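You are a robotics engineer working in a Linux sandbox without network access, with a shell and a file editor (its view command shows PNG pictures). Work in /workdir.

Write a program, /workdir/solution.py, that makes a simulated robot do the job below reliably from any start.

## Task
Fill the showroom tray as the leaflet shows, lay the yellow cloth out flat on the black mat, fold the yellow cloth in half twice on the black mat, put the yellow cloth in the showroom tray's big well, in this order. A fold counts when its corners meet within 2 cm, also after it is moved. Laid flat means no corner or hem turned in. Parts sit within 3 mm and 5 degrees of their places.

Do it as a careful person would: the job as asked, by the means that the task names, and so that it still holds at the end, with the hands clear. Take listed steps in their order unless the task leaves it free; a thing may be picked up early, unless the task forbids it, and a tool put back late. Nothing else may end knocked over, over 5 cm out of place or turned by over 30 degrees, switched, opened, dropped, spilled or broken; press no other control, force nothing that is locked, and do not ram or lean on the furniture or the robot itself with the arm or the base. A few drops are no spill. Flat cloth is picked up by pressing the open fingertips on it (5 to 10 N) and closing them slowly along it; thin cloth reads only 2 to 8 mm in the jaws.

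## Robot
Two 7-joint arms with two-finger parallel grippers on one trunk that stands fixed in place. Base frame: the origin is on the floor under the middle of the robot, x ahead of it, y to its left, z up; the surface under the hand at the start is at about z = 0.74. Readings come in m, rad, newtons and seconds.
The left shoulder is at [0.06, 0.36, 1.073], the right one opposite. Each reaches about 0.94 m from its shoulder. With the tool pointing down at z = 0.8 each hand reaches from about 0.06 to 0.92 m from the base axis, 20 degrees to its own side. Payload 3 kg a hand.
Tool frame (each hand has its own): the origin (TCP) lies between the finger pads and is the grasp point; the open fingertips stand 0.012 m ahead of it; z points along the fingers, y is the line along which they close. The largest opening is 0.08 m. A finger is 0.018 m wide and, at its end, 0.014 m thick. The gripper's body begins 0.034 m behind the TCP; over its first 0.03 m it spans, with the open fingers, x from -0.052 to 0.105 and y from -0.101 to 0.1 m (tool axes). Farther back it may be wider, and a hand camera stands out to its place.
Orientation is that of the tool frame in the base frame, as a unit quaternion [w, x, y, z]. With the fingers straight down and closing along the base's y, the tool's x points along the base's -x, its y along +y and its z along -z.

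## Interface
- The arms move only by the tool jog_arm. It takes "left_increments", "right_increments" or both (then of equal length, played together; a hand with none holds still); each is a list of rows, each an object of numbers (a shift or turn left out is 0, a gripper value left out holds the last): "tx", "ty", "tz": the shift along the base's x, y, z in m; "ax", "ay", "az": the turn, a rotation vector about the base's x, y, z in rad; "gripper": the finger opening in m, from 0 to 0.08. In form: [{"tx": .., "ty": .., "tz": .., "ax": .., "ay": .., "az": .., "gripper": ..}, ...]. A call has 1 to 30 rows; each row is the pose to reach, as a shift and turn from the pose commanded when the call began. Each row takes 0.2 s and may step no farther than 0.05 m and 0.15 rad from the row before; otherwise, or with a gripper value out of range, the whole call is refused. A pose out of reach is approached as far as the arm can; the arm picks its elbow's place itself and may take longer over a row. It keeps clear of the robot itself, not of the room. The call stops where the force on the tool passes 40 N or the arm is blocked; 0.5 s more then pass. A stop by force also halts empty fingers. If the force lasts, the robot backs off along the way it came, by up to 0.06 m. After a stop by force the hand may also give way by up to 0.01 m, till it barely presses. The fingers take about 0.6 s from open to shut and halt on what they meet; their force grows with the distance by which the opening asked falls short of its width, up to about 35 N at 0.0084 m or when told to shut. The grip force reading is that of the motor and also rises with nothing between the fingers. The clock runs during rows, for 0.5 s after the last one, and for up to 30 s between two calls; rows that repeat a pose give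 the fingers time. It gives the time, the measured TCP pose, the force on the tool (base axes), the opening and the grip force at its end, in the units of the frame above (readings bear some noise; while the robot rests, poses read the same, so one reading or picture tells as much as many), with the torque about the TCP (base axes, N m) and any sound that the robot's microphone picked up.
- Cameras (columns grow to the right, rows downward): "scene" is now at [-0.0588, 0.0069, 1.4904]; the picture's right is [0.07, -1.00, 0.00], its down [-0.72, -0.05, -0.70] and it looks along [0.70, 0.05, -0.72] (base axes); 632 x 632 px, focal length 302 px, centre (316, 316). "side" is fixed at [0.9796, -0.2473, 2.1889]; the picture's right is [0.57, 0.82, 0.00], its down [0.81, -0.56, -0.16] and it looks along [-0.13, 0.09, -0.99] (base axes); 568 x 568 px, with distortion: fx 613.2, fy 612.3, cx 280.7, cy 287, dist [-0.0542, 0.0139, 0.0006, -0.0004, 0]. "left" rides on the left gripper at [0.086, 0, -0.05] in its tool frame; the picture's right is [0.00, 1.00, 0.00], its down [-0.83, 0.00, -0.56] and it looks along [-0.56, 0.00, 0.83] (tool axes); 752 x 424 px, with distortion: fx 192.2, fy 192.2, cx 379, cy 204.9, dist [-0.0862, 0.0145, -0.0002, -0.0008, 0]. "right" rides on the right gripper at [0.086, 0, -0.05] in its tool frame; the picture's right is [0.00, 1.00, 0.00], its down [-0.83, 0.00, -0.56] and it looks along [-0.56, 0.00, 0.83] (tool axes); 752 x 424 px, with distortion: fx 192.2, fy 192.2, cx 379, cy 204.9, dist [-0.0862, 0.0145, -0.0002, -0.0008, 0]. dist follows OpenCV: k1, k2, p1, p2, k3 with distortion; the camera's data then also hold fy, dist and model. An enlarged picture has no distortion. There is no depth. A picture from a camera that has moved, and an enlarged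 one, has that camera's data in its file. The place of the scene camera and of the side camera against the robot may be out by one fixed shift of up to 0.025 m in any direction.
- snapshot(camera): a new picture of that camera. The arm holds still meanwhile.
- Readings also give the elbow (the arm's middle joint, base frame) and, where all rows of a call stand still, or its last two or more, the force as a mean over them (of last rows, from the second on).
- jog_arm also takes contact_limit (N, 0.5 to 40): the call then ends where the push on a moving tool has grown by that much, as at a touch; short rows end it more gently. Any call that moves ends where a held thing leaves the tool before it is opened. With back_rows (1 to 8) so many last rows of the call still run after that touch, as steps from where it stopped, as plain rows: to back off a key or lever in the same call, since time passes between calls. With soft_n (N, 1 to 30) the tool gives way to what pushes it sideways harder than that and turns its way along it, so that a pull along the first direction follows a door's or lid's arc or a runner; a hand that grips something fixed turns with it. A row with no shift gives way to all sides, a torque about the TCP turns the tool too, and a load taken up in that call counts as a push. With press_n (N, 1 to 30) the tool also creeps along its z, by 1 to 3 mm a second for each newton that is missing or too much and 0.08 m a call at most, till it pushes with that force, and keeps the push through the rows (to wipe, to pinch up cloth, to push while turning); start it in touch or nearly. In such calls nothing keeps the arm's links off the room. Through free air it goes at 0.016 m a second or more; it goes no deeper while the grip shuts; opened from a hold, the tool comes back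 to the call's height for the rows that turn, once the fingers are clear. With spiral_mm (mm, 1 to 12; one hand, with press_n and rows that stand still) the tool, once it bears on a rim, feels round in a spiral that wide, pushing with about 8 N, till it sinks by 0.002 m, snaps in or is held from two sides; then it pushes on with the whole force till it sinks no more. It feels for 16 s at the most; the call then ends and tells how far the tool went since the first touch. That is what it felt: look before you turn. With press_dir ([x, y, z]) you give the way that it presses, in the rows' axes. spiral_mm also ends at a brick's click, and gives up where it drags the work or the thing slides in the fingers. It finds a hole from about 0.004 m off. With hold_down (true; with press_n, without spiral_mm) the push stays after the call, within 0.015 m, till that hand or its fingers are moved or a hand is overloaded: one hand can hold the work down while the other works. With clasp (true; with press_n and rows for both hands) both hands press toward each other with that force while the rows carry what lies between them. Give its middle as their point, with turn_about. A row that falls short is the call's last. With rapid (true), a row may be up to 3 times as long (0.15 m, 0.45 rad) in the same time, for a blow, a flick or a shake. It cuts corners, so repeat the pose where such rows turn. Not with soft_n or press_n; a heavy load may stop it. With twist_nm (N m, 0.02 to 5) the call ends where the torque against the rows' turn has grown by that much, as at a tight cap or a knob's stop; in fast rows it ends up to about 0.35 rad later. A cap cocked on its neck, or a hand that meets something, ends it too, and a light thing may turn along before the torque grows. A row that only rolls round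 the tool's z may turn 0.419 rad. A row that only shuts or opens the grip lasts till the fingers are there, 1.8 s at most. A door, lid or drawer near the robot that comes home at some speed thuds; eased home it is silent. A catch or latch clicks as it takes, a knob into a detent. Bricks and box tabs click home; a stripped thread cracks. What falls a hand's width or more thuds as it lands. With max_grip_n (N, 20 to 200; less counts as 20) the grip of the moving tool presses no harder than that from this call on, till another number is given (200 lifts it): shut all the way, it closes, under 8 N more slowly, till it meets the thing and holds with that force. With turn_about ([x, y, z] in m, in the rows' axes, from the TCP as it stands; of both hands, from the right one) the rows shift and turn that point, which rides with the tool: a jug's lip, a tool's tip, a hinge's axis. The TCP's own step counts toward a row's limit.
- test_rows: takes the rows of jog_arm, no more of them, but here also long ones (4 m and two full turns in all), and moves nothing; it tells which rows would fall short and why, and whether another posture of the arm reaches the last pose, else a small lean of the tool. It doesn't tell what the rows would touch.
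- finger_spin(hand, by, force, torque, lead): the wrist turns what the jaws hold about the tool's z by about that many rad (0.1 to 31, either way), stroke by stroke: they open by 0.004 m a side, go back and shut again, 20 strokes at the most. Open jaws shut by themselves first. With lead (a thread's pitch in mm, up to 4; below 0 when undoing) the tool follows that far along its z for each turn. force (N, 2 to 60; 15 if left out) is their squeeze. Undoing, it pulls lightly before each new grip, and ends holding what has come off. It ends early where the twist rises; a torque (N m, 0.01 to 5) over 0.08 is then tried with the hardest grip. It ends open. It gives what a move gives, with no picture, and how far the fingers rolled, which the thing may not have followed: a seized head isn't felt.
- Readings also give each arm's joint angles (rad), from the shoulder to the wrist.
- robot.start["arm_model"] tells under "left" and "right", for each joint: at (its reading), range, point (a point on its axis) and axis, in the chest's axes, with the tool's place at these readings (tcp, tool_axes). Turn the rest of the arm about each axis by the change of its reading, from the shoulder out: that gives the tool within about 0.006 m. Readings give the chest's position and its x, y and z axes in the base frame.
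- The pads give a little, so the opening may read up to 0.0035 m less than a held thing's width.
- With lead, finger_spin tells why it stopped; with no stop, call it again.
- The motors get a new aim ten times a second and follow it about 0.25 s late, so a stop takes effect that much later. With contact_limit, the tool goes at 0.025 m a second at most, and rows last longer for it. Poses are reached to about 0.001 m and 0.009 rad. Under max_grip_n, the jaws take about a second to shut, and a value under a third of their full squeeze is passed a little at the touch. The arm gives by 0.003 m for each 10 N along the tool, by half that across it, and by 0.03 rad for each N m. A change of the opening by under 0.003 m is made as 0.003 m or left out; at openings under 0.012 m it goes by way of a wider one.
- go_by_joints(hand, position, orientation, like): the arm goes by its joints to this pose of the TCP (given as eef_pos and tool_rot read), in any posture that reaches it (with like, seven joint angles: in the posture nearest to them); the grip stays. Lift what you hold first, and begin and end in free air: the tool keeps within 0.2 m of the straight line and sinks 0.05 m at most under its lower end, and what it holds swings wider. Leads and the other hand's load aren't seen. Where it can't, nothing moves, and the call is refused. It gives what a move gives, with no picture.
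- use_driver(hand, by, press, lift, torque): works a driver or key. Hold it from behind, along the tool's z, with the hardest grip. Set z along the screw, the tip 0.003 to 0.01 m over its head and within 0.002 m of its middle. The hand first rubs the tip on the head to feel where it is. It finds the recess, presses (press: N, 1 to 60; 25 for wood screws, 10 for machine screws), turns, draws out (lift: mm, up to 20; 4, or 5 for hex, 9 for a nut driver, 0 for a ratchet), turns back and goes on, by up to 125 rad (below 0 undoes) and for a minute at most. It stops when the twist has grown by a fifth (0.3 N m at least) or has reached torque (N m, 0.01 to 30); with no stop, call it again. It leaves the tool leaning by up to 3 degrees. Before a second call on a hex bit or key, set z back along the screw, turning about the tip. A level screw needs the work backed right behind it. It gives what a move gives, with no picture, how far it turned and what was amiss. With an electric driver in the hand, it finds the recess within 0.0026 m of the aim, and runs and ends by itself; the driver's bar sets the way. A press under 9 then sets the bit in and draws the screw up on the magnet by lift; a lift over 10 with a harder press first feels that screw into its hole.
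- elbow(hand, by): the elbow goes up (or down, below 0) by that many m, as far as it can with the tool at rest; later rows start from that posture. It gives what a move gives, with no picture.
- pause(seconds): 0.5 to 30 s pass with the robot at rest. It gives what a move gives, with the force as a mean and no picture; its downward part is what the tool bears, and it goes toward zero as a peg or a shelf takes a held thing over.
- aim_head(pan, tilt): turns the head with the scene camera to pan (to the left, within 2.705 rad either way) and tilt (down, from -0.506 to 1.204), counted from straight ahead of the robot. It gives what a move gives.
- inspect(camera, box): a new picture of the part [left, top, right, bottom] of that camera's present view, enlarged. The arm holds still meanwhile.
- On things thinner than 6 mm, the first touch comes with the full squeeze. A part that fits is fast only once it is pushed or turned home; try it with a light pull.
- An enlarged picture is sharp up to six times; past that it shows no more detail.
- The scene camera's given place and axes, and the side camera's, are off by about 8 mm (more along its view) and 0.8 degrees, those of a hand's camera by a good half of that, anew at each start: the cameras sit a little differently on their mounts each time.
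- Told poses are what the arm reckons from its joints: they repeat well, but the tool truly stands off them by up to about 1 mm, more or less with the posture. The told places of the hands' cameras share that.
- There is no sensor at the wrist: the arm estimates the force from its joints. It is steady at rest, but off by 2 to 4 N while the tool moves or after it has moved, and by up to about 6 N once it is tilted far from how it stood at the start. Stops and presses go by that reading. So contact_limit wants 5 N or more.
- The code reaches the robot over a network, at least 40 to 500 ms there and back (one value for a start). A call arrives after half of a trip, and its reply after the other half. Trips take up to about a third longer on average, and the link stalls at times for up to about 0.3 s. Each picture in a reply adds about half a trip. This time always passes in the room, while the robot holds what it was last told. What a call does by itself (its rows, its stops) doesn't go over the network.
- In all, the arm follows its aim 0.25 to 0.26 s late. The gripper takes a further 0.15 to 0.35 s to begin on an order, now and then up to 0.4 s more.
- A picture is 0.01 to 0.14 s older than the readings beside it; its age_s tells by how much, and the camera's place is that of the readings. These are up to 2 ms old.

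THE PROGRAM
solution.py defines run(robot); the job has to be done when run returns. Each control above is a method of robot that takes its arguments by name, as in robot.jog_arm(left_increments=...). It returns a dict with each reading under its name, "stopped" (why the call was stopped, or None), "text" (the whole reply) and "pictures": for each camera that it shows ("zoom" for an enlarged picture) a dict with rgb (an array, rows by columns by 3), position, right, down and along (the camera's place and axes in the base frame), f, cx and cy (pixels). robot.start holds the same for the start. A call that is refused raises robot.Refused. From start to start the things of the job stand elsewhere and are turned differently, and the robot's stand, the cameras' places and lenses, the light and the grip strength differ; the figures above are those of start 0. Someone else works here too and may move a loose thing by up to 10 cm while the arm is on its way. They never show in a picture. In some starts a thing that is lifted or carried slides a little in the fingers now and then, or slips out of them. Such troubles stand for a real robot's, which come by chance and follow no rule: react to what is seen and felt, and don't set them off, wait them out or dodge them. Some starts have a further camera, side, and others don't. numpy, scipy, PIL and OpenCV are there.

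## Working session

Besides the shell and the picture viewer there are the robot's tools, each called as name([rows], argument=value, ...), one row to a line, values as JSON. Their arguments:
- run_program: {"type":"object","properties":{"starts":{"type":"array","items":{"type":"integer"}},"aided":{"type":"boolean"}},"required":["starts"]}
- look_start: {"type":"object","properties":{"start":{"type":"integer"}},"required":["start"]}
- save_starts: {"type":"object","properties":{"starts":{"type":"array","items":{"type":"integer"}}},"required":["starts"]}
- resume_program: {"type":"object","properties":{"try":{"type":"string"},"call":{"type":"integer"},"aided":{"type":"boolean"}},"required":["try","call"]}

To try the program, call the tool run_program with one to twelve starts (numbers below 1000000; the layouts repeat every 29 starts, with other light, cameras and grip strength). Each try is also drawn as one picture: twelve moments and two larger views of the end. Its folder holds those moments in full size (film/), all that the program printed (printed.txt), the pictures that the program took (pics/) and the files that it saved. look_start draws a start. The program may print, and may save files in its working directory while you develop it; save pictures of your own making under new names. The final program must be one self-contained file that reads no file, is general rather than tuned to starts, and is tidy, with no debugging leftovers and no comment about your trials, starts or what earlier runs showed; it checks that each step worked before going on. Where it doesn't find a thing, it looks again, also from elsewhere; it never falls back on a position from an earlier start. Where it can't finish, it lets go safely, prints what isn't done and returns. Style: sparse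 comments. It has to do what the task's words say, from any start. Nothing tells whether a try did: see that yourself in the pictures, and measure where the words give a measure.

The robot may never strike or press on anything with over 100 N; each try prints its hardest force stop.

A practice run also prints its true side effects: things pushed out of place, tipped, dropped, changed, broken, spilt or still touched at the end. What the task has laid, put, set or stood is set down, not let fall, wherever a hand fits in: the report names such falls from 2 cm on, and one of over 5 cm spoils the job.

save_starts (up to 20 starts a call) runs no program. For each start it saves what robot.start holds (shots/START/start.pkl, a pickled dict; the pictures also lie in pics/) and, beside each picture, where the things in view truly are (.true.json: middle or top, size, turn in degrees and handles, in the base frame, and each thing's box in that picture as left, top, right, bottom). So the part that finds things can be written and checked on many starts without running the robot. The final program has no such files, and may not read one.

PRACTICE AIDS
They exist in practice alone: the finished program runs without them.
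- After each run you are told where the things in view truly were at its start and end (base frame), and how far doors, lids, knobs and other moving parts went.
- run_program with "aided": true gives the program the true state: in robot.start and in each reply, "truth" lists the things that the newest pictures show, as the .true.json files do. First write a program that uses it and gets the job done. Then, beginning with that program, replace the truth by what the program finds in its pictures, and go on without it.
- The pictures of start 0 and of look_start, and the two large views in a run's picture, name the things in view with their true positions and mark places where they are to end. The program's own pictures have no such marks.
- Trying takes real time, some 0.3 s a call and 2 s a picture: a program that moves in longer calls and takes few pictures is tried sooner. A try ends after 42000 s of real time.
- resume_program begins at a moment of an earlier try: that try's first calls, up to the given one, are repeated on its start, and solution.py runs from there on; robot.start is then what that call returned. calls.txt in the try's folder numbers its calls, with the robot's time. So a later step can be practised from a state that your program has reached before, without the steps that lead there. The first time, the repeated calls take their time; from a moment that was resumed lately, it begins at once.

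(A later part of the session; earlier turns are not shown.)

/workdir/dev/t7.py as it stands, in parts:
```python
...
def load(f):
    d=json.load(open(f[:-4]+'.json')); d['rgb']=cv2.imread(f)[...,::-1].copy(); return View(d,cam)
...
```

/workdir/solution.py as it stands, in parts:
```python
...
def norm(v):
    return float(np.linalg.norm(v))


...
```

```bash
cd /workdir; cp solution.py dev/solution_122.py; cp -r src dev/src_122; cat > dev/gaps.py <<'E'
import numpy as np, itertools, sys
def gaps(name, c):
    c=np.array(c); d=[np.linalg.norm(a-b) for a,b in itertools.combinations(c,2)]; d2=[np.linalg.norm((a-b)[:2]) for a,b in itertools.combinations(c,2)]
    print(name, 'max3d %.1f max2d %.1f'%(max(d)*1e3,max(d2)*1e3), np.round(np.array(d)*1e3))
if __name__=='__main__':
  for n,c in {223:[[0.704, -0.236, 0.756], [0.689, -0.246, 0.752], [0.703, -0.226, 0.749], [0.701, -0.235, 0.756]],
224:[[0.688, -0.261, 0.749], [0.691, -0.266, 0.749], [0.694, -0.27, 0.751], [0.688, -0.27, 0.751]],
225:[[0.7, -0.275, 0.756], [0.698, -0.284, 0.758], [0.7, -0.283, 0.758], [0.7, -0.284, 0.753]],
226:[[0.695, -0.174, 0.749], [0.69, -0.175, 0.75], [0.693, -0.173, 0.751], [0.697, -0.177, 0.754]],
227:[[0.695, -0.368, 0.75], [0.702, -0.369, 0.752], [0.701, -0.381, 0.75], [0.7, -0.387, 0.752]],
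228:[[0.699, -0.374, 0.755], [0.698, -0.379, 0.749], [0.695, -0.373, 0.752], [0.691, -0.374, 0.752]],
229:[[0.707, -0.278, 0.749], [0.702, -0.275, 0.756], [0.703, -0.276, 0.755], [0.709, -0.281, 0.753]],
230:[[0.699, -0.334, 0.751], [0.699, -0.337, 0.752], [0.698, -0.331, 0.749], [0.697, -0.333, 0.75]],
231:[[0.701, -0.273, 0.749], [0.704, -0.273, 0.749], [0.695, -0.276, 0.751], [0.697, -0.287, 0.757]],
232:[[0.692, -0.264, 0.749], [0.697, -0.277, 0.749], [0.699, -0.274, 0.752], [0.693, -0.278, 0.751]],
233:[[0.706, -0.226, 0.751], [0.705, -0.229, 0.752], [0.692, -0.218, 0.749], [0.694, -0.221, 0.749]],
243:[[0.704, -0.272, 0.749], [0.707, -0.278, 0.749], [0.699, -0.274, 0.751], [0.702, -0.281, 0.753]]}.items(): gaps(n,c)
E
python3 dev/gaps.py; cat runs/122_*/printed.txt | head; ls runs/122_start223 runs/122_start223/pics | tail -30
```

```text
223 max3d 24.6 max2d 24.4 [18. 12.  3. 25. 17. 12.]
224 max3d 11.0 max2d 10.8 [ 6. 11.  9.  5.  5.  6.]
225 max3d 9.5 max2d 9.2 [9. 8. 9. 2. 5. 5.]
226 max3d 8.3 max2d 7.3 [5. 3. 6. 4. 8. 6.]
227 max3d 19.7 max2d 19.6 [ 7. 14. 20. 12. 18.  6.]
228 max3d 9.1 max2d 8.6 [8. 5. 9. 7. 9. 4.]
229 max3d 9.7 max2d 9.2 [ 9.  7.  5.  2. 10.  8.]
230 max3d 6.8 max2d 6.1 [3. 4. 2. 7. 5. 2.]
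231 max3d 17.6 max2d 15.7 [ 3.  7. 17. 10. 18. 13.]
232 max3d 14.2 max2d 14.0 [14. 13. 14.  5.  5.  7.]
233 max3d 17.3 max2d 17.0 [ 3. 16. 13. 17. 14.  4.]
243 max3d 10.0 max2d 9.2 [ 7.  6. 10.  9.  7.  8.]
450_zoom.json
450_zoom.png
463_zoom.json
463_zoom.png
474_zoom.json
474_zoom.png
486_zoom.json
486_zoom.png
497_zoom.json
497_zoom.png
508_zoom.json
508_zoom.png
519_zoom.json
519_zoom.png
545_zoom.json
545_zoom.png
559_zoom.json
559_zoom.png
560_zoom.json
560_zoom.png
577_zoom.json
577_zoom.png
580_zoom.json
580_zoom.png
592_zoom.json
592_zoom.png
621_zoom.json
621_zoom.png
623_zoom.json
623_zoom.png
```

View /workdir/runs/122_start223/film.png

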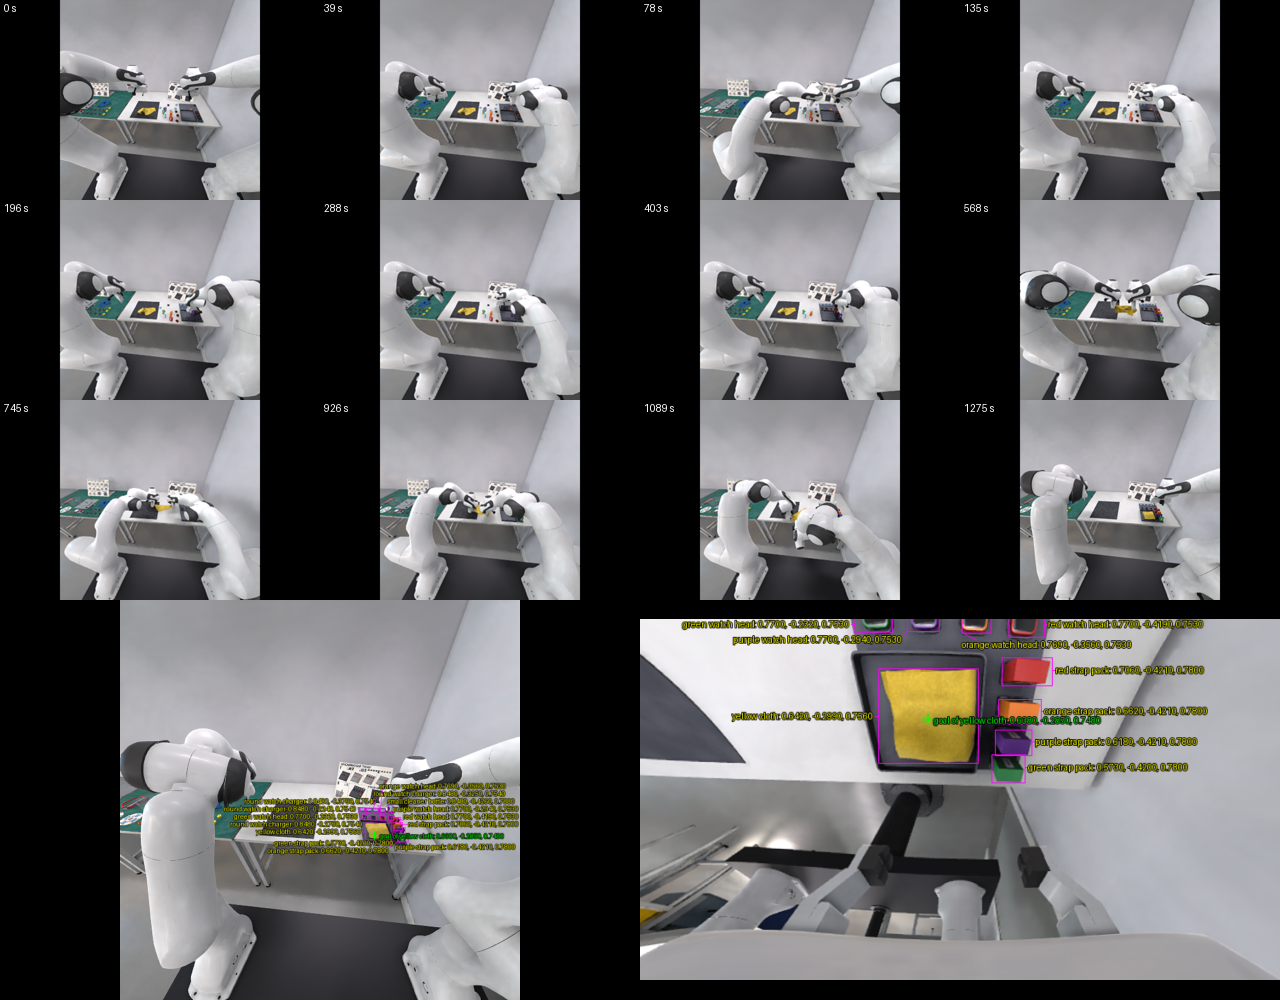

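```bash
cd /workdir; cat > dev/stages.py <<'E'
"""Top views of the last flat state, the packet on the mat and the packet in the well, for unaided runs."""
import sys, glob, json, numpy as np, cv2
def top(png, mid, z, half, cell):
    d=json.load(open(png[:-4]+'.json')); d=d.get('camera',d) if isinstance(d.get('camera'),dict) else d
    im=cv2.imread(png); n=int(2*half/cell)
    xs=mid[0]+half-np.arange(n)*cell; ys=mid[1]+half-np.arange(n)*cell
    P=np.stack(np.broadcast_arrays(xs[:,None],ys[None,:],z),-1)-np.array(d['position'])
    q=P@np.array([d['right'],d['down'],d['along']]).T
    u=q[...,0]/q[...,2]*d['f']+d['cx']; v=q[...,1]/q[...,2]*d.get('fy',d['f'])+d['cy']
    return cv2.remap(im,u.astype(np.float32),v.astype(np.float32),cv2.INTER_LINEAR), d
def yellow(im):
    h=cv2.cvtColor(im,cv2.COLOR_BGR2HSV); return (h[...,0]>17)&(h[...,0]<35)&(h[...,1]>110)&(h[...,2]>60)
def looks(run):
    out=[]
    for png in sorted(glob.glob(run+'/pics/*_zoom.png'),key=lambda p:int(p.split('/')[-1].split('_')[0])):
        d=json.load(open(png[:-4]+'.json'))
        if abs(d['position'][2]-1.092)>0.006 or d['along'][2]>-0.8: continue
        mid=np.array(d['position'][:2])+[0.08,0]
        im,_=top(png,mid,0.746,0.35,0.004); m=yellow(im)
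        if m.sum()*0.004**2<0.006: continue
        r,c=np.nonzero(m); out.append((png,np.array([mid[0]+0.35-r.mean()*0.004,mid[1]+0.35-c.mean()*0.004]),m.sum()*0.004**2/0.27**2))
    return out
if __name__=='__main__':
    tiles=[]
    for run in sys.argv[2:]:
        L=looks(run); k=max(i for i,l in enumerate(L) if l[2]>0.95)
        print(run,len(L),[(l[0].split('/')[-1][:-9],round(l[2],2)) for l in L[max(k-1,0):]])
        a=top(L[k][0],L[k][1],0.746,0.19,0.001)[0]
        b=np.vstack([top(L[j][0],L[j][1],0.748,0.095,0.001)[0] for j in (k+1,-1)])
        t=np.hstack([a,b]); cv2.putText(t,run.split('start')[-1],(4,16),0,0.6,(0,0,255),2); tiles.append(t)
    while len(tiles)%3: tiles.append(0*tiles[0])
    cv2.imwrite(sys.argv[1],np.vstack([np.hstack(tiles[i:i+3]) for i in range(0,len(tiles),3)]))
E
cat runs/122_start223/pics/621_zoom.json; python3 dev/stages.py /tmp/st122.png runs/122_*
```

```text
{"position": [0.6009, -0.1917, 1.0931], "right": [-0.9214, -0.3887, 0.0019], "down": [-0.3887, 0.9214, -0.0036], "along": [-0.0003, -0.004, -1.0], "f": 225.4, "cx": 383.9, "cy": 273.8, "age_s": 0.099}runs/122_start223 15 [('508', np.float64(1.02)), ('519', np.float64(1.05)), ('577', np.float64(0.26)), ('592', np.float64(0.25)), ('621', np.float64(0.26))]
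runs/122_start224 8 [('383', np.float64(0.69)), ('394', np.float64(0.99)), ('454', np.float64(0.25)), ('469', np.float64(0.22)), ('479', np.float64(0.22)), ('509', np.float64(0.26))]
runs/122_start225 8 [('435', np.float64(0.97)), ('448', np.float64(0.98)), ('506', np.float64(0.25)), ('523', np.float64(0.24)), ('552', np.float64(0.25))]
runs/122_start226 13 [('487', np.float64(1.06)), ('499', np.float64(1.06)), ('555', np.float64(0.29)), ('571', np.float64(0.27)), ('599', np.float64(0.25))]
runs/122_start227 16 [('613', np.float64(0.99)), ('622', np.float64(0.99)), ('679', np.float64(0.26)), ('694', np.float64(0.23)), ('703', np.float64(0.23)), ('713', np.float64(0.23)), ('742', np.float64(0.25))]
runs/122_start228 15 [('515', np.float64(1.07)), ('529', np.float64(1.08)), ('588', np.float64(0.29)), ('605', np.float64(0.27)), ('635', np.float64(0.26))]
runs/122_start229 14 [('672', np.float64(1.06)), ('681', np.float64(1.07)), ('738', np.float64(0.29)), ('755', np.float64(0.27)), ('783', np.float64(0.28))]
runs/122_start230 17 [('553', np.float64(1.0)), ('565', np.float64(1.01)), ('621', np.float64(0.26)), ('636', np.float64(0.24)), ('666', np.float64(0.27))]
runs/122_start231 11 [('462', np.float64(0.98)), ('472', np.float64(0.98)), ('530', np.float64(0.26)), ('546', np.float64(0.24)), ('556', np.float64(0.25)), ('586', np.float64(0.26))]
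runs/122_start232 8 [('420', np.float64(0.74)), ('430', np.float64(1.04)), ('487', np.float64(0.28)), ('503', np.float64(0.26)), ('532', np.float64(0.29))]
runs/122_start233 36 [('945', np.float64(0.71)), ('954', np.float64(1.0)), ('1011', np.float64(0.27)), ('1022', np.float64(0.27)), ('1032', np.float64(0.26)), ('1042', np.float64(0.26)), ('1071', np.float64(0.25))]
runs/122_start243 9 [('448', np.float64(0.69)), ('459', np.float64(0.98)), ('516', np.float64(0.27)), ('533', np.float64(0.25)), ('562', np.float64(0.29))]
```

View /tmp/st122.png

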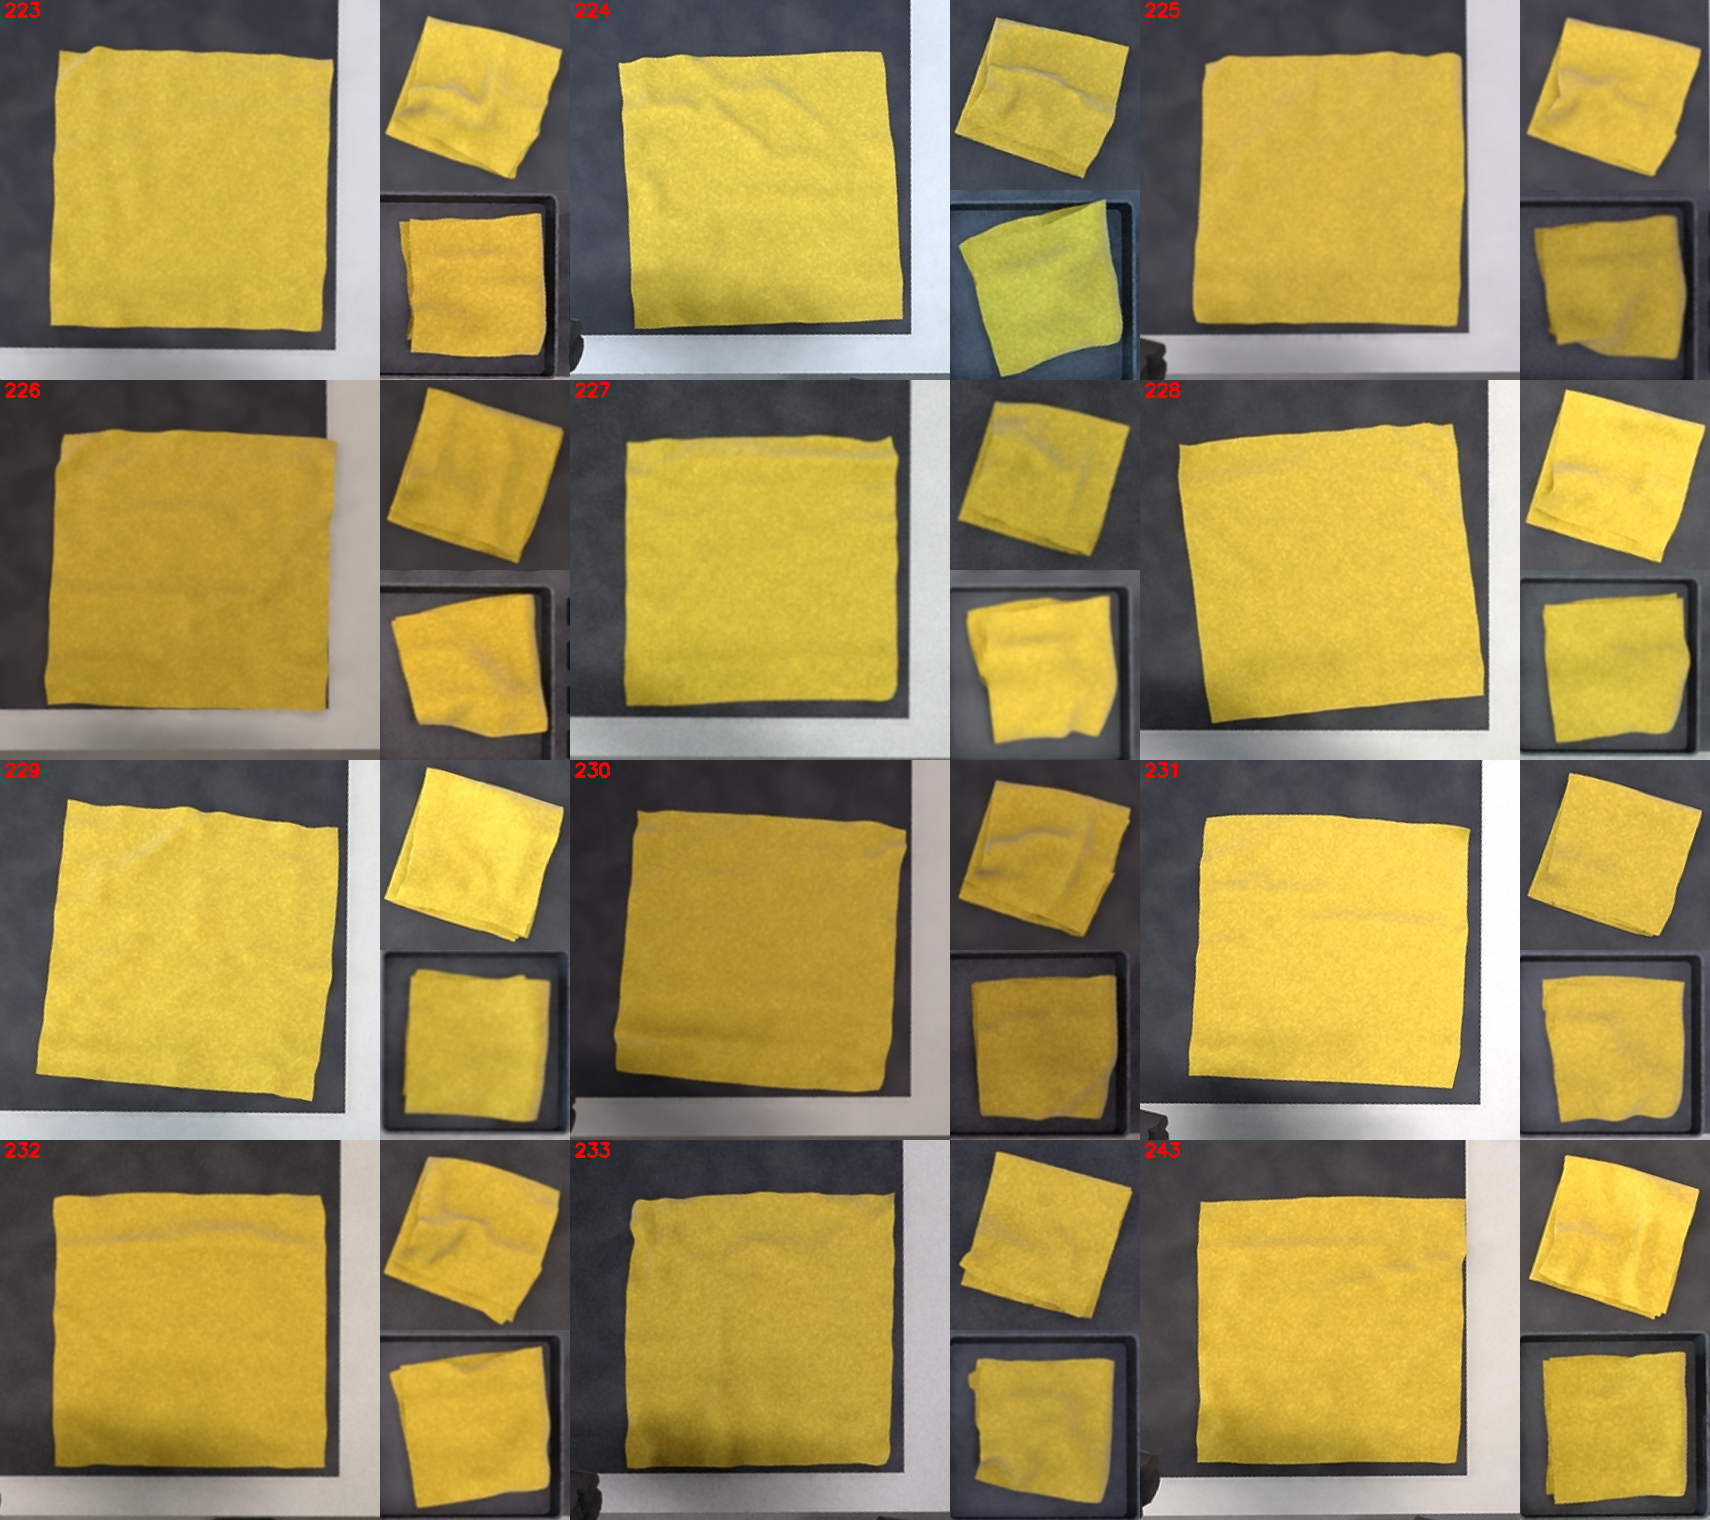

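```bash
cd /workdir; python3 - <<'E'
import cv2, numpy as np
ims=[cv2.imread(f'runs/122_start223/pics/{n}_zoom.png') for n in (560,580,623)]+[cv2.imread(f) for f in sorted(__import__('glob').glob('runs/122_start227/pics/7[4-9]*_zoom.png'))[-1:]]
ims=[cv2.resize(i,(700,int(700*i.shape[0]/i.shape[1]))) for i in ims]
h=max(i.shape[0] for i in ims); ims=[np.vstack([i,np.zeros((h-i.shape[0],700,3),np.uint8)]) for i in ims]
cv2.imwrite('/tmp/m223.png',np.vstack([np.hstack(ims[:2]),np.hstack(ims[2:])]))
E
```

```text
(no output)
```

View /tmp/m223.png

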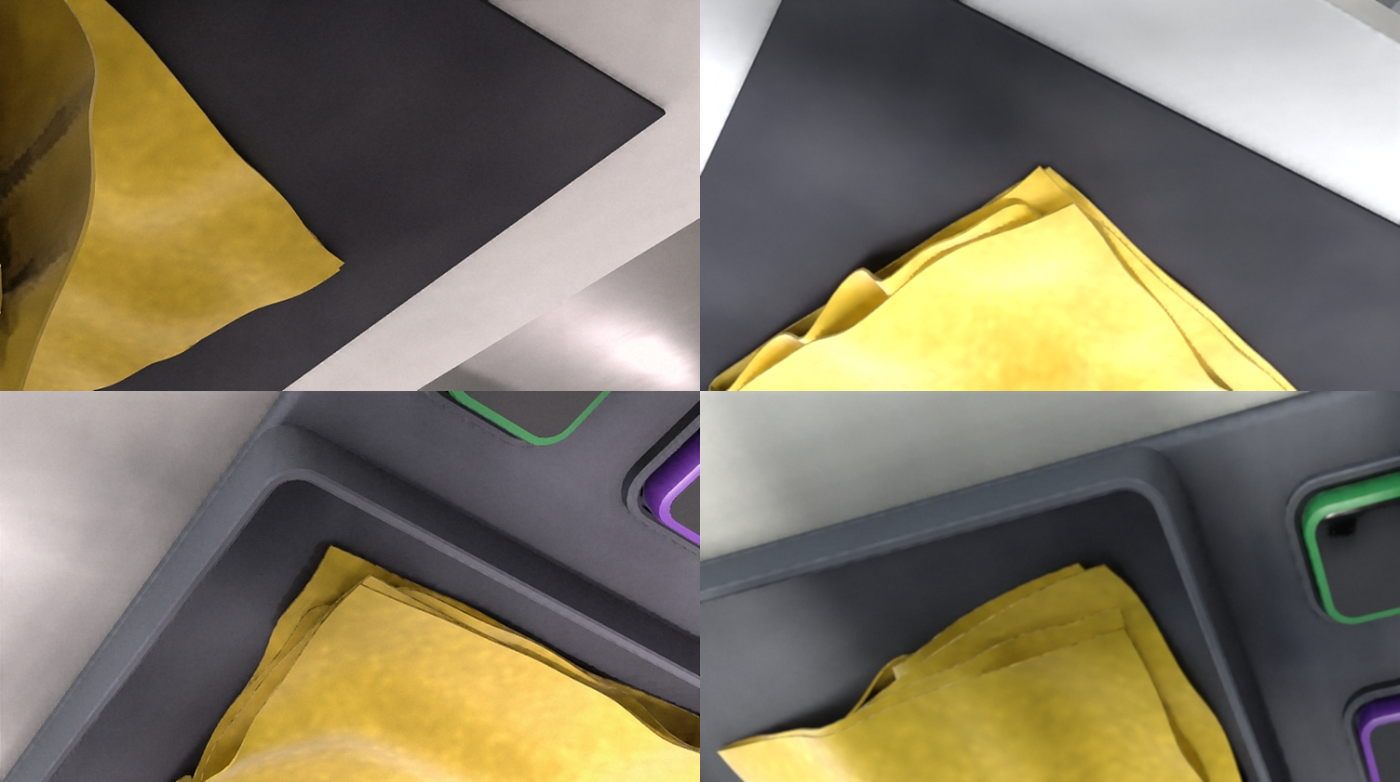

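```bash
cd /workdir; sed -n '/stow/,$p' runs/121_start219/log.txt | cut -c1-260; cat dev/m_cloth.py | head -120; cat dev/h3.py; cat dev/mk.sh; cat dev/callat.py
```

```text
927  > stow [0.473 0.108]
927   stow [0.5025 0.1179] [-0.8532  0.0186  0.    ]
999 LOOK f2 27% at [ 640 -442] sides [135 144 143 117] diag [183 197] dent 1 bulge 10 short 130 flaws [] | open 0.26 gaps [10  9  6 11  5 10] top 0.776 [[703, -367, 749], [705, -377, 749], [700, -370, 751], [695, -374, 750]]
1004 MEET 5 true 11

def gaps4():
    c = SPY[0].own(); return np.round([norm(c[i] - c[j]) * 1000 for i, j in ((0, 1), (1, 2), (2, 3), (3, 0), (0, 2), (1, 3))]).astype(int)
_note = note
def note(tag, *a):
    if tag == 'look':
        o, F = a; c = SPY[0].cloth
        print('%.0f' % SPY[0].t, 'LOOK f%d' % F.folds, '%.0f%%' % (o.area / 0.000729), 'at', np.round(o.middle * 1000).astype(int), 'sides', np.round(o.sides * 1000).astype(int), 'diag', np.round(np.linalg.norm(o.corners[:2] - o.corners[2:], axis=1) * 1000).astype(int), 'dent %.0f bulge %.0f short %.0f flaws %s' % (o.dent * 1000, o.bulge * 1000, o.against_square()[0] * 1000, [round(n.flaw * 1000) for n in o.against_square()[1]] * (o.area > 0.07)), '| open', c['lies_open'], 'gaps', gaps4(), 'top', c['top_z'], *([np.round(SPY[0].own() * 1000).astype(int).tolist()] if F.folds or o.area > 0.07 else []))
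        top('%d' % SPY[0].t, o); STUCK.append(SPY[0].t)
        if len(STUCK) > 3 and STUCK[-1] == STUCK[-3]: raise Trouble('stuck')
        if len(STUCK) >= LIMIT[0]: raise Trouble('limit')
    elif tag == 'hanging':
        SHOTS.append(a[0].rgb[..., ::-1].copy()); sheet()
    elif tag == 'corner':
        v, near, c = a; im = v.rgb[..., ::-1].copy(); cv2.circle(im, tuple(int(x) for x in v.project(at(c, 0.744))), 6, (0, 0, 255), 2)
        SHOTS.append(im); sheet(); print('    corner', np.round(c * 1000), 'expected', np.round(near * 1000), np.round(SPY[0].own() * 1000).astype(int).tolist())
    elif tag == 'meet':
        print('%.0f' % SPY[0].t, 'MEET %.0f true %d' % (a[0] * 1000, gaps4().max()))
    elif tag == 'under':
        SHOTS.append(a[0].rgb[:, 164:588, ::-1].copy()); sheet(); print('    under %.2f' % a[1], gaps4())
    elif tag in ('shoved', 'open'):
        if 'trace' in globals(): trace(tag, a[0], a[0].rig.left.camera if tag == 'shoved' else a[0].rig.right.camera)
    elif tag == 'landed':
        LAND.append('%.0f:' % a[0] + ','.join('%.1f/%.1f' % (arm.read('ft_force')[2], 1000 * (arm.pos[2] - p[2])) for arm, p in a[1].items()))
    elif tag == 'pinched':
        print('    pinched', *a, '|', *LAND); LAND.clear()
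    else: _note(tag, *a)
def wrapped(name):
    plain = getattr(Folder, name)
    def f(self, *a, **k):
        print('%.0f' % SPY[0].t, ' >', name, *[np.round(x, 3) for x in a if isinstance(x, np.ndarray)]); r = plain(self, *a, **k)
        if STOP and name == STOP[0]: self.look(); raise Trouble('stop')
        return r
    setattr(Folder, name, f)
LAND = []; LIMIT = [32]; STOP = []; STUCK = []
for _n in ('spread', 'move', 'fetch', 'fold_once', 'fold_again', 'shove', 'stow', 'uncurl'): wrapped(_n)

def job(robot):
    room = resumed(robot, 193); F = Folder(room); F.where = np.array([0.697, 0.176]); F.over_edge = True; F.lays = 1
    LIMIT[0] = 14; STOP.append('fold_once')
    F.finish()
    return 'done'
def run(robot): guarded(robot, job)
#!/bin/bash
cd /workdir; cat src/*.py dev/dbg.py dev/hooks.py dev/bases_data.py dev/res.py $(for j in $@; do echo dev/$j.py; done) > solution.py; python3 -m py_compile solution.py; date
import sys,re
for spec in sys.argv[1:]:
    run,t=spec.split(':'); L=open(f'/workdir/runs/{run}/calls.txt').read().split('\n')
    print(run,*[l[:60] for l in L if (m:=re.search(r'(\d+\.?\d*) s',l)) and abs(float(m.group(1))-float(t))<2.5],sep='\n   ')
```

```bash
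cd /workdir; cat dev/res.py dev/addbase.py; cat dev/k5.py; for r in runs/119_* runs/120_* runs/121_*; do grep -B1 MEET $r/log.txt | grep -A1 -E "LOOK f2.* at \[ *6[0-9]+ -" | tr '\n' ' ' | sed -E 's/ -- /\n/g' | sed -E "s/LOOK.*top [0-9.]+//; s/^/$(basename $r) /"; echo; done | grep MEET
```

```text
def resumed(robot, base):
    """A Room for a resumed try, from the truth and the mounts that the base try found."""
    import os
    first = pickle.load(open('/workdir/shots/%d/start.pkl' % (base % 29), 'rb')) if False else None
    for k, v in BASES[base]['start'].items(): robot.start.setdefault(k, v)
    robot.start.setdefault('pictures', {})
    rig = Rig(robot); room = Room(rig); B = BASES[base]
    for arm in rig.arms:
        j = arm.read('joint angles'); want = arm.azimuth(arm.pos) + arm.side * (j[6] + math.pi)
        arm.angles[0] = want + wrap(arm.angles[0] - want)
    for cam in (rig.head, rig.left.camera, rig.right.camera):
        cam.mount, cam.gain = map(np.array, B['cams'][cam.name])
    well = np.array(B['well']); room.tray = Thing(tray_kind([]), None, well); room.mat = Thing(MAT, None, well + [0.092, 0.575, -0.006])
    room.leaflet = np.array(B['leaflet'][0]), np.array(B['leaflet'][1])
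    room.parts = [Thing(PACK, 'red', well, 0)]
    room.parts = [g for step in Filler(room).steps for g in step]
    for p in room.parts: p.placed = p
    return room
import pickle,glob,json,numpy as np
exec(open('/workdir/dev/bases_data.py').read())
for f in glob.glob('/workdir/runs/*/base.pkl'):
    s=int(f.split('start')[1].split('/')[0]); b=pickle.load(open(f,'rb'))
    BASES[s]=json.loads(json.dumps(b,default=lambda a:np.asarray(a).tolist()))
open('/workdir/dev/bases_data.py','w').write('\nBASES = '+repr(BASES)+'\n'); print(list(BASES))

def closeups(F):
    room, arm = F.room, F.rig.right
    c = at(Outline(LAST[0], 0.752, F.where).corners[2], 0.752) - [0.012, 0.012, 0]
    for h in (0.78, 0.0, 1.57):
        if room.aim(arm, c, [c + at(d * along(h), 0.17) for d in (0.15, 0.11, 0.07)]): arm.camera.zoom(cube(c, [0.04, 0.04, 0.01]))
def job(robot):
    rig = Rig(robot); room = Room(rig); fill_tray(room); LIMIT[0] = 70
    print('%.0f' % SPY[0].t, 'TRAY FILLED')
    pickle.dump(dict(start={k: robot.start[k] for k in ('arm_model', 'chest position')}, cams={c.name: (c.mount.tolist(), c.gain.tolist()) for c in (rig.head, rig.left.camera, rig.right.camera)},
                     well=room.tray.pos.tolist(), leaflet=[v.tolist() for v in room.leaflet]), open('base.pkl', 'wb'))
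    ends = []
    for k in range(1):
        F = Folder(room)
        if k: F.where = room.tray.pos[:2]
        F.finish(); ends.append(int(gaps4().max()))
        if SPY[0].t > 2100: break
    clear_hands(room); return str(ends)
def run(robot): guarded(robot, job)
119_start194 1208  [[698, -235, 749], [687, -237, 759], [689, -238, 761], [701, -244, 749]] 1212 MEET 19 true 19 
119_start195 1102  [[710, -221, 751], [714, -228, 749], [708, -216, 751], [702, -218, 751]] 1106 MEET 5 true 16 
119_start196 1022  [[696, -260, 751], [699, -270, 749], [701, -279, 753], [698, -282, 752]] 1027 MEET 21 true 22 
119_start197 1178  [[704, -170, 749], [691, -170, 753], [695, -170, 755], [703, -178, 749]] 1183 MEET 14 true 15 
119_start198 885  [[708, -382, 753], [711, -385, 749], [710, -384, 756], [683, -381, 751]] 889 MEET 6 true 28 
119_start199 1742  [[691, -371, 749], [691, -378, 752], [698, -378, 757], [696, -381, 751]] 1750 MEET 11 true 13 
119_start200 1090  [[695, -271, 749], [697, -273, 749], [699, -269, 757], [697, -275, 757]] 1094 MEET 11 true 9 
119_start201 1478  [[697, -318, 751], [697, -326, 749], [694, -321, 752], [694, -323, 752]] 1482 MEET 7 true 8 
120_start202 1145  [[695, -261, 750], [701, -270, 753], [703, -270, 754], [701, -258, 749]] 1150 MEET 16 true 13 
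120_start203 1261  [[701, -272, 750], [698, -274, 759], [690, -274, 755], [693, -282, 760]] 1266 MEET 18 true 16 
120_start204 1173  [[702, -228, 754], [694, -228, 755], [697, -229, 758], [709, -239, 749]] 1178 MEET 18 true 20 
120_start206 935  [[750, -369, 750], [751, -376, 748], [746, -370, 752], [742, -377, 751]] 943 MEET 9 true 11 
120_start208 942  [[696, -224, 749], [708, -227, 754], [703, -225, 754], [699, -226, 751]] 946 MEET 6 true 13 
120_start209 930  [[691, -328, 751], [696, -328, 749], [687, -334, 755], [683, -335, 753]] 934 MEET 12 true 15 
120_start210 1173  [[744, -330, 749], [747, -331, 749], [749, -332, 749], [753, -335, 754]] 1182 MEET 6 true 11 
120_start211 1031  [[699, -326, 750], [706, -333, 750], [697, -325, 751], [691, -330, 751]] 1036 MEET 5 true 15 
120_start212 1059  [[691, -272, 749], [700, -284, 751], [705, -282, 754], [700, -283, 749]] 1064 MEET 9 true 18 
120_start213 2018  [[698, -174, 749], [697, -180, 748], [698, -179, 751], [695, -177, 751]] 2024 MEET 5 true 6 
121_start214 1712  [[698, -279, 749], [691, -290, 754], [702, -282, 754], [700, -287, 755]] 1718 MEET 5 true 14 
121_start215 945  [[695, -274, 749], [701, -283, 749], [699, -279, 752], [692, -278, 751]] 950 MEET 7 true 11 
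121_start216 1946  [[703, -290, 755], [699, -292, 753], [700, -286, 750], [706, -292, 756]] 1951 MEET 7 true 10 
121_start217 948  [[689, -327, 750], [697, -335, 749], [702, -331, 751], [695, -333, 750]] 953 MEET 4 true 14 
121_start218 1549  [[706, -177, 749], [700, -175, 755], [696, -171, 752], [705, -175, 749]] 1554 MEET 15 true 12 
121_start219 999  [[703, -367, 749], [705, -377, 749], [700, -370, 751], [695, -374, 750]] 1004 MEET 5 true 11 
121_start220 1130  [[698, -317, 749], [701, -328, 749], [699, -324, 752], [695, -324, 752]] 1134 MEET 2 true 11 
121_start221 1267  [[706, -267, 749], [703, -274, 750], [704, -270, 750], [698, -279, 754]] 1272 MEET 5 true 15 
121_start222 972  [[698, -326, 752], [705, -331, 752], [707, -333, 752], [706, -334, 749]] 977 MEET 5 true 12 
121_start234 3248  [[745, -261, 749], [749, -262, 755], [745, -272, 754], [741, -275, 755]] 3253 MEET 19 true 16 
121_start236 2391  [[696, -255, 752], [700, -267, 748], [702, -275, 756], [699, -272, 751]] 2396 MEET 25 true 21
121_start236 3027  [[697, -280, 757], [690, -279, 757], [697, -267, 753], [697, -283, 761]] 3033 MEET 26 true 18 
121_start242 2126  [[699, -174, 750], [692, -191, 761], [702, -174, 755], [702, -177, 750]] 2130 MEET 23 true 21 
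```

```bash
cd /workdir; cmp solution.py dev/solution_122.py && echo "solution.py = run 122"; diff -r src dev/src_122 && echo same; python3 dev/addbase.py; python3 dev/callat.py 119_start196:1027 119_start194:1212 120_start204:1178 121_start236:2396 121_start242:2130; python3 - <<'E'
import cv2, numpy as np, glob
def last(run): return sorted(glob.glob(f'/workdir/runs/{run}/pics/*_zoom.png'),key=lambda p:int(p.split('/')[-1].split('_')[0]))
import sys; sys.path.insert(0,'/workdir/dev')
import stages
tiles=[]
for run in sorted(glob.glob('/workdir/runs/122_*')):
    L=stages.looks(run); k=max(i for i,l in enumerate(L) if l[2]>0.95)
    P=last(run.split('/')[-1]); p=P[P.index(L[k+1][0])+1]
    im=cv2.imread(p); im=cv2.resize(im,(560,316)); cv2.putText(im,run[-3:],(4,18),0,0.6,(0,0,255),2); tiles.append(im)
cv2.imwrite('/tmp/mat122.png',np.vstack([np.hstack(tiles[i:i+3]) for i in range(0,12,3)]))
E
```

```text
solution.py = run 122
same
[70, 73, 65, 75, 68, 104, 102, 101, 105, 131, 125, 116, 123, 118, 119, 132, 141, 122, 151, 156, 152, 147, 150, 148, 155, 145, 157, 164, 163, 160, 158, 159, 161, 168, 165, 166, 169, 172, 170, 171, 167, 180, 177, 176, 174, 178, 173, 175, 187, 181, 182, 179, 184, 186, 183, 162, 185, 103, 188, 191, 193, 189, 190, 221, 198, 205, 203, 204, 210, 208, 214, 219, 207, 215, 209, 212, 236, 197, 216, 222, 202, 199, 200, 206, 201, 242, 195, 196, 194, 217, 234, 213, 220, 211, 218]
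119_start196
   510 1027.3 s jog_arm
   511 1027.5 s inspect
   512 1028.8 s jog_arm
119_start194
   611 1212.0 s jog_arm
   612 1212.1 s inspect
   613 1213.2 s jog_arm
120_start204
   585 1178.5 s jog_arm
   586 1178.6 s inspect
   587 1180.4 s jog_arm
121_start236
   1061 2396.2 s jog_arm
   1062 2396.6 s inspect
121_start242
   1016 2129.9 s jog_arm
   1017 2130.0 s inspect
```

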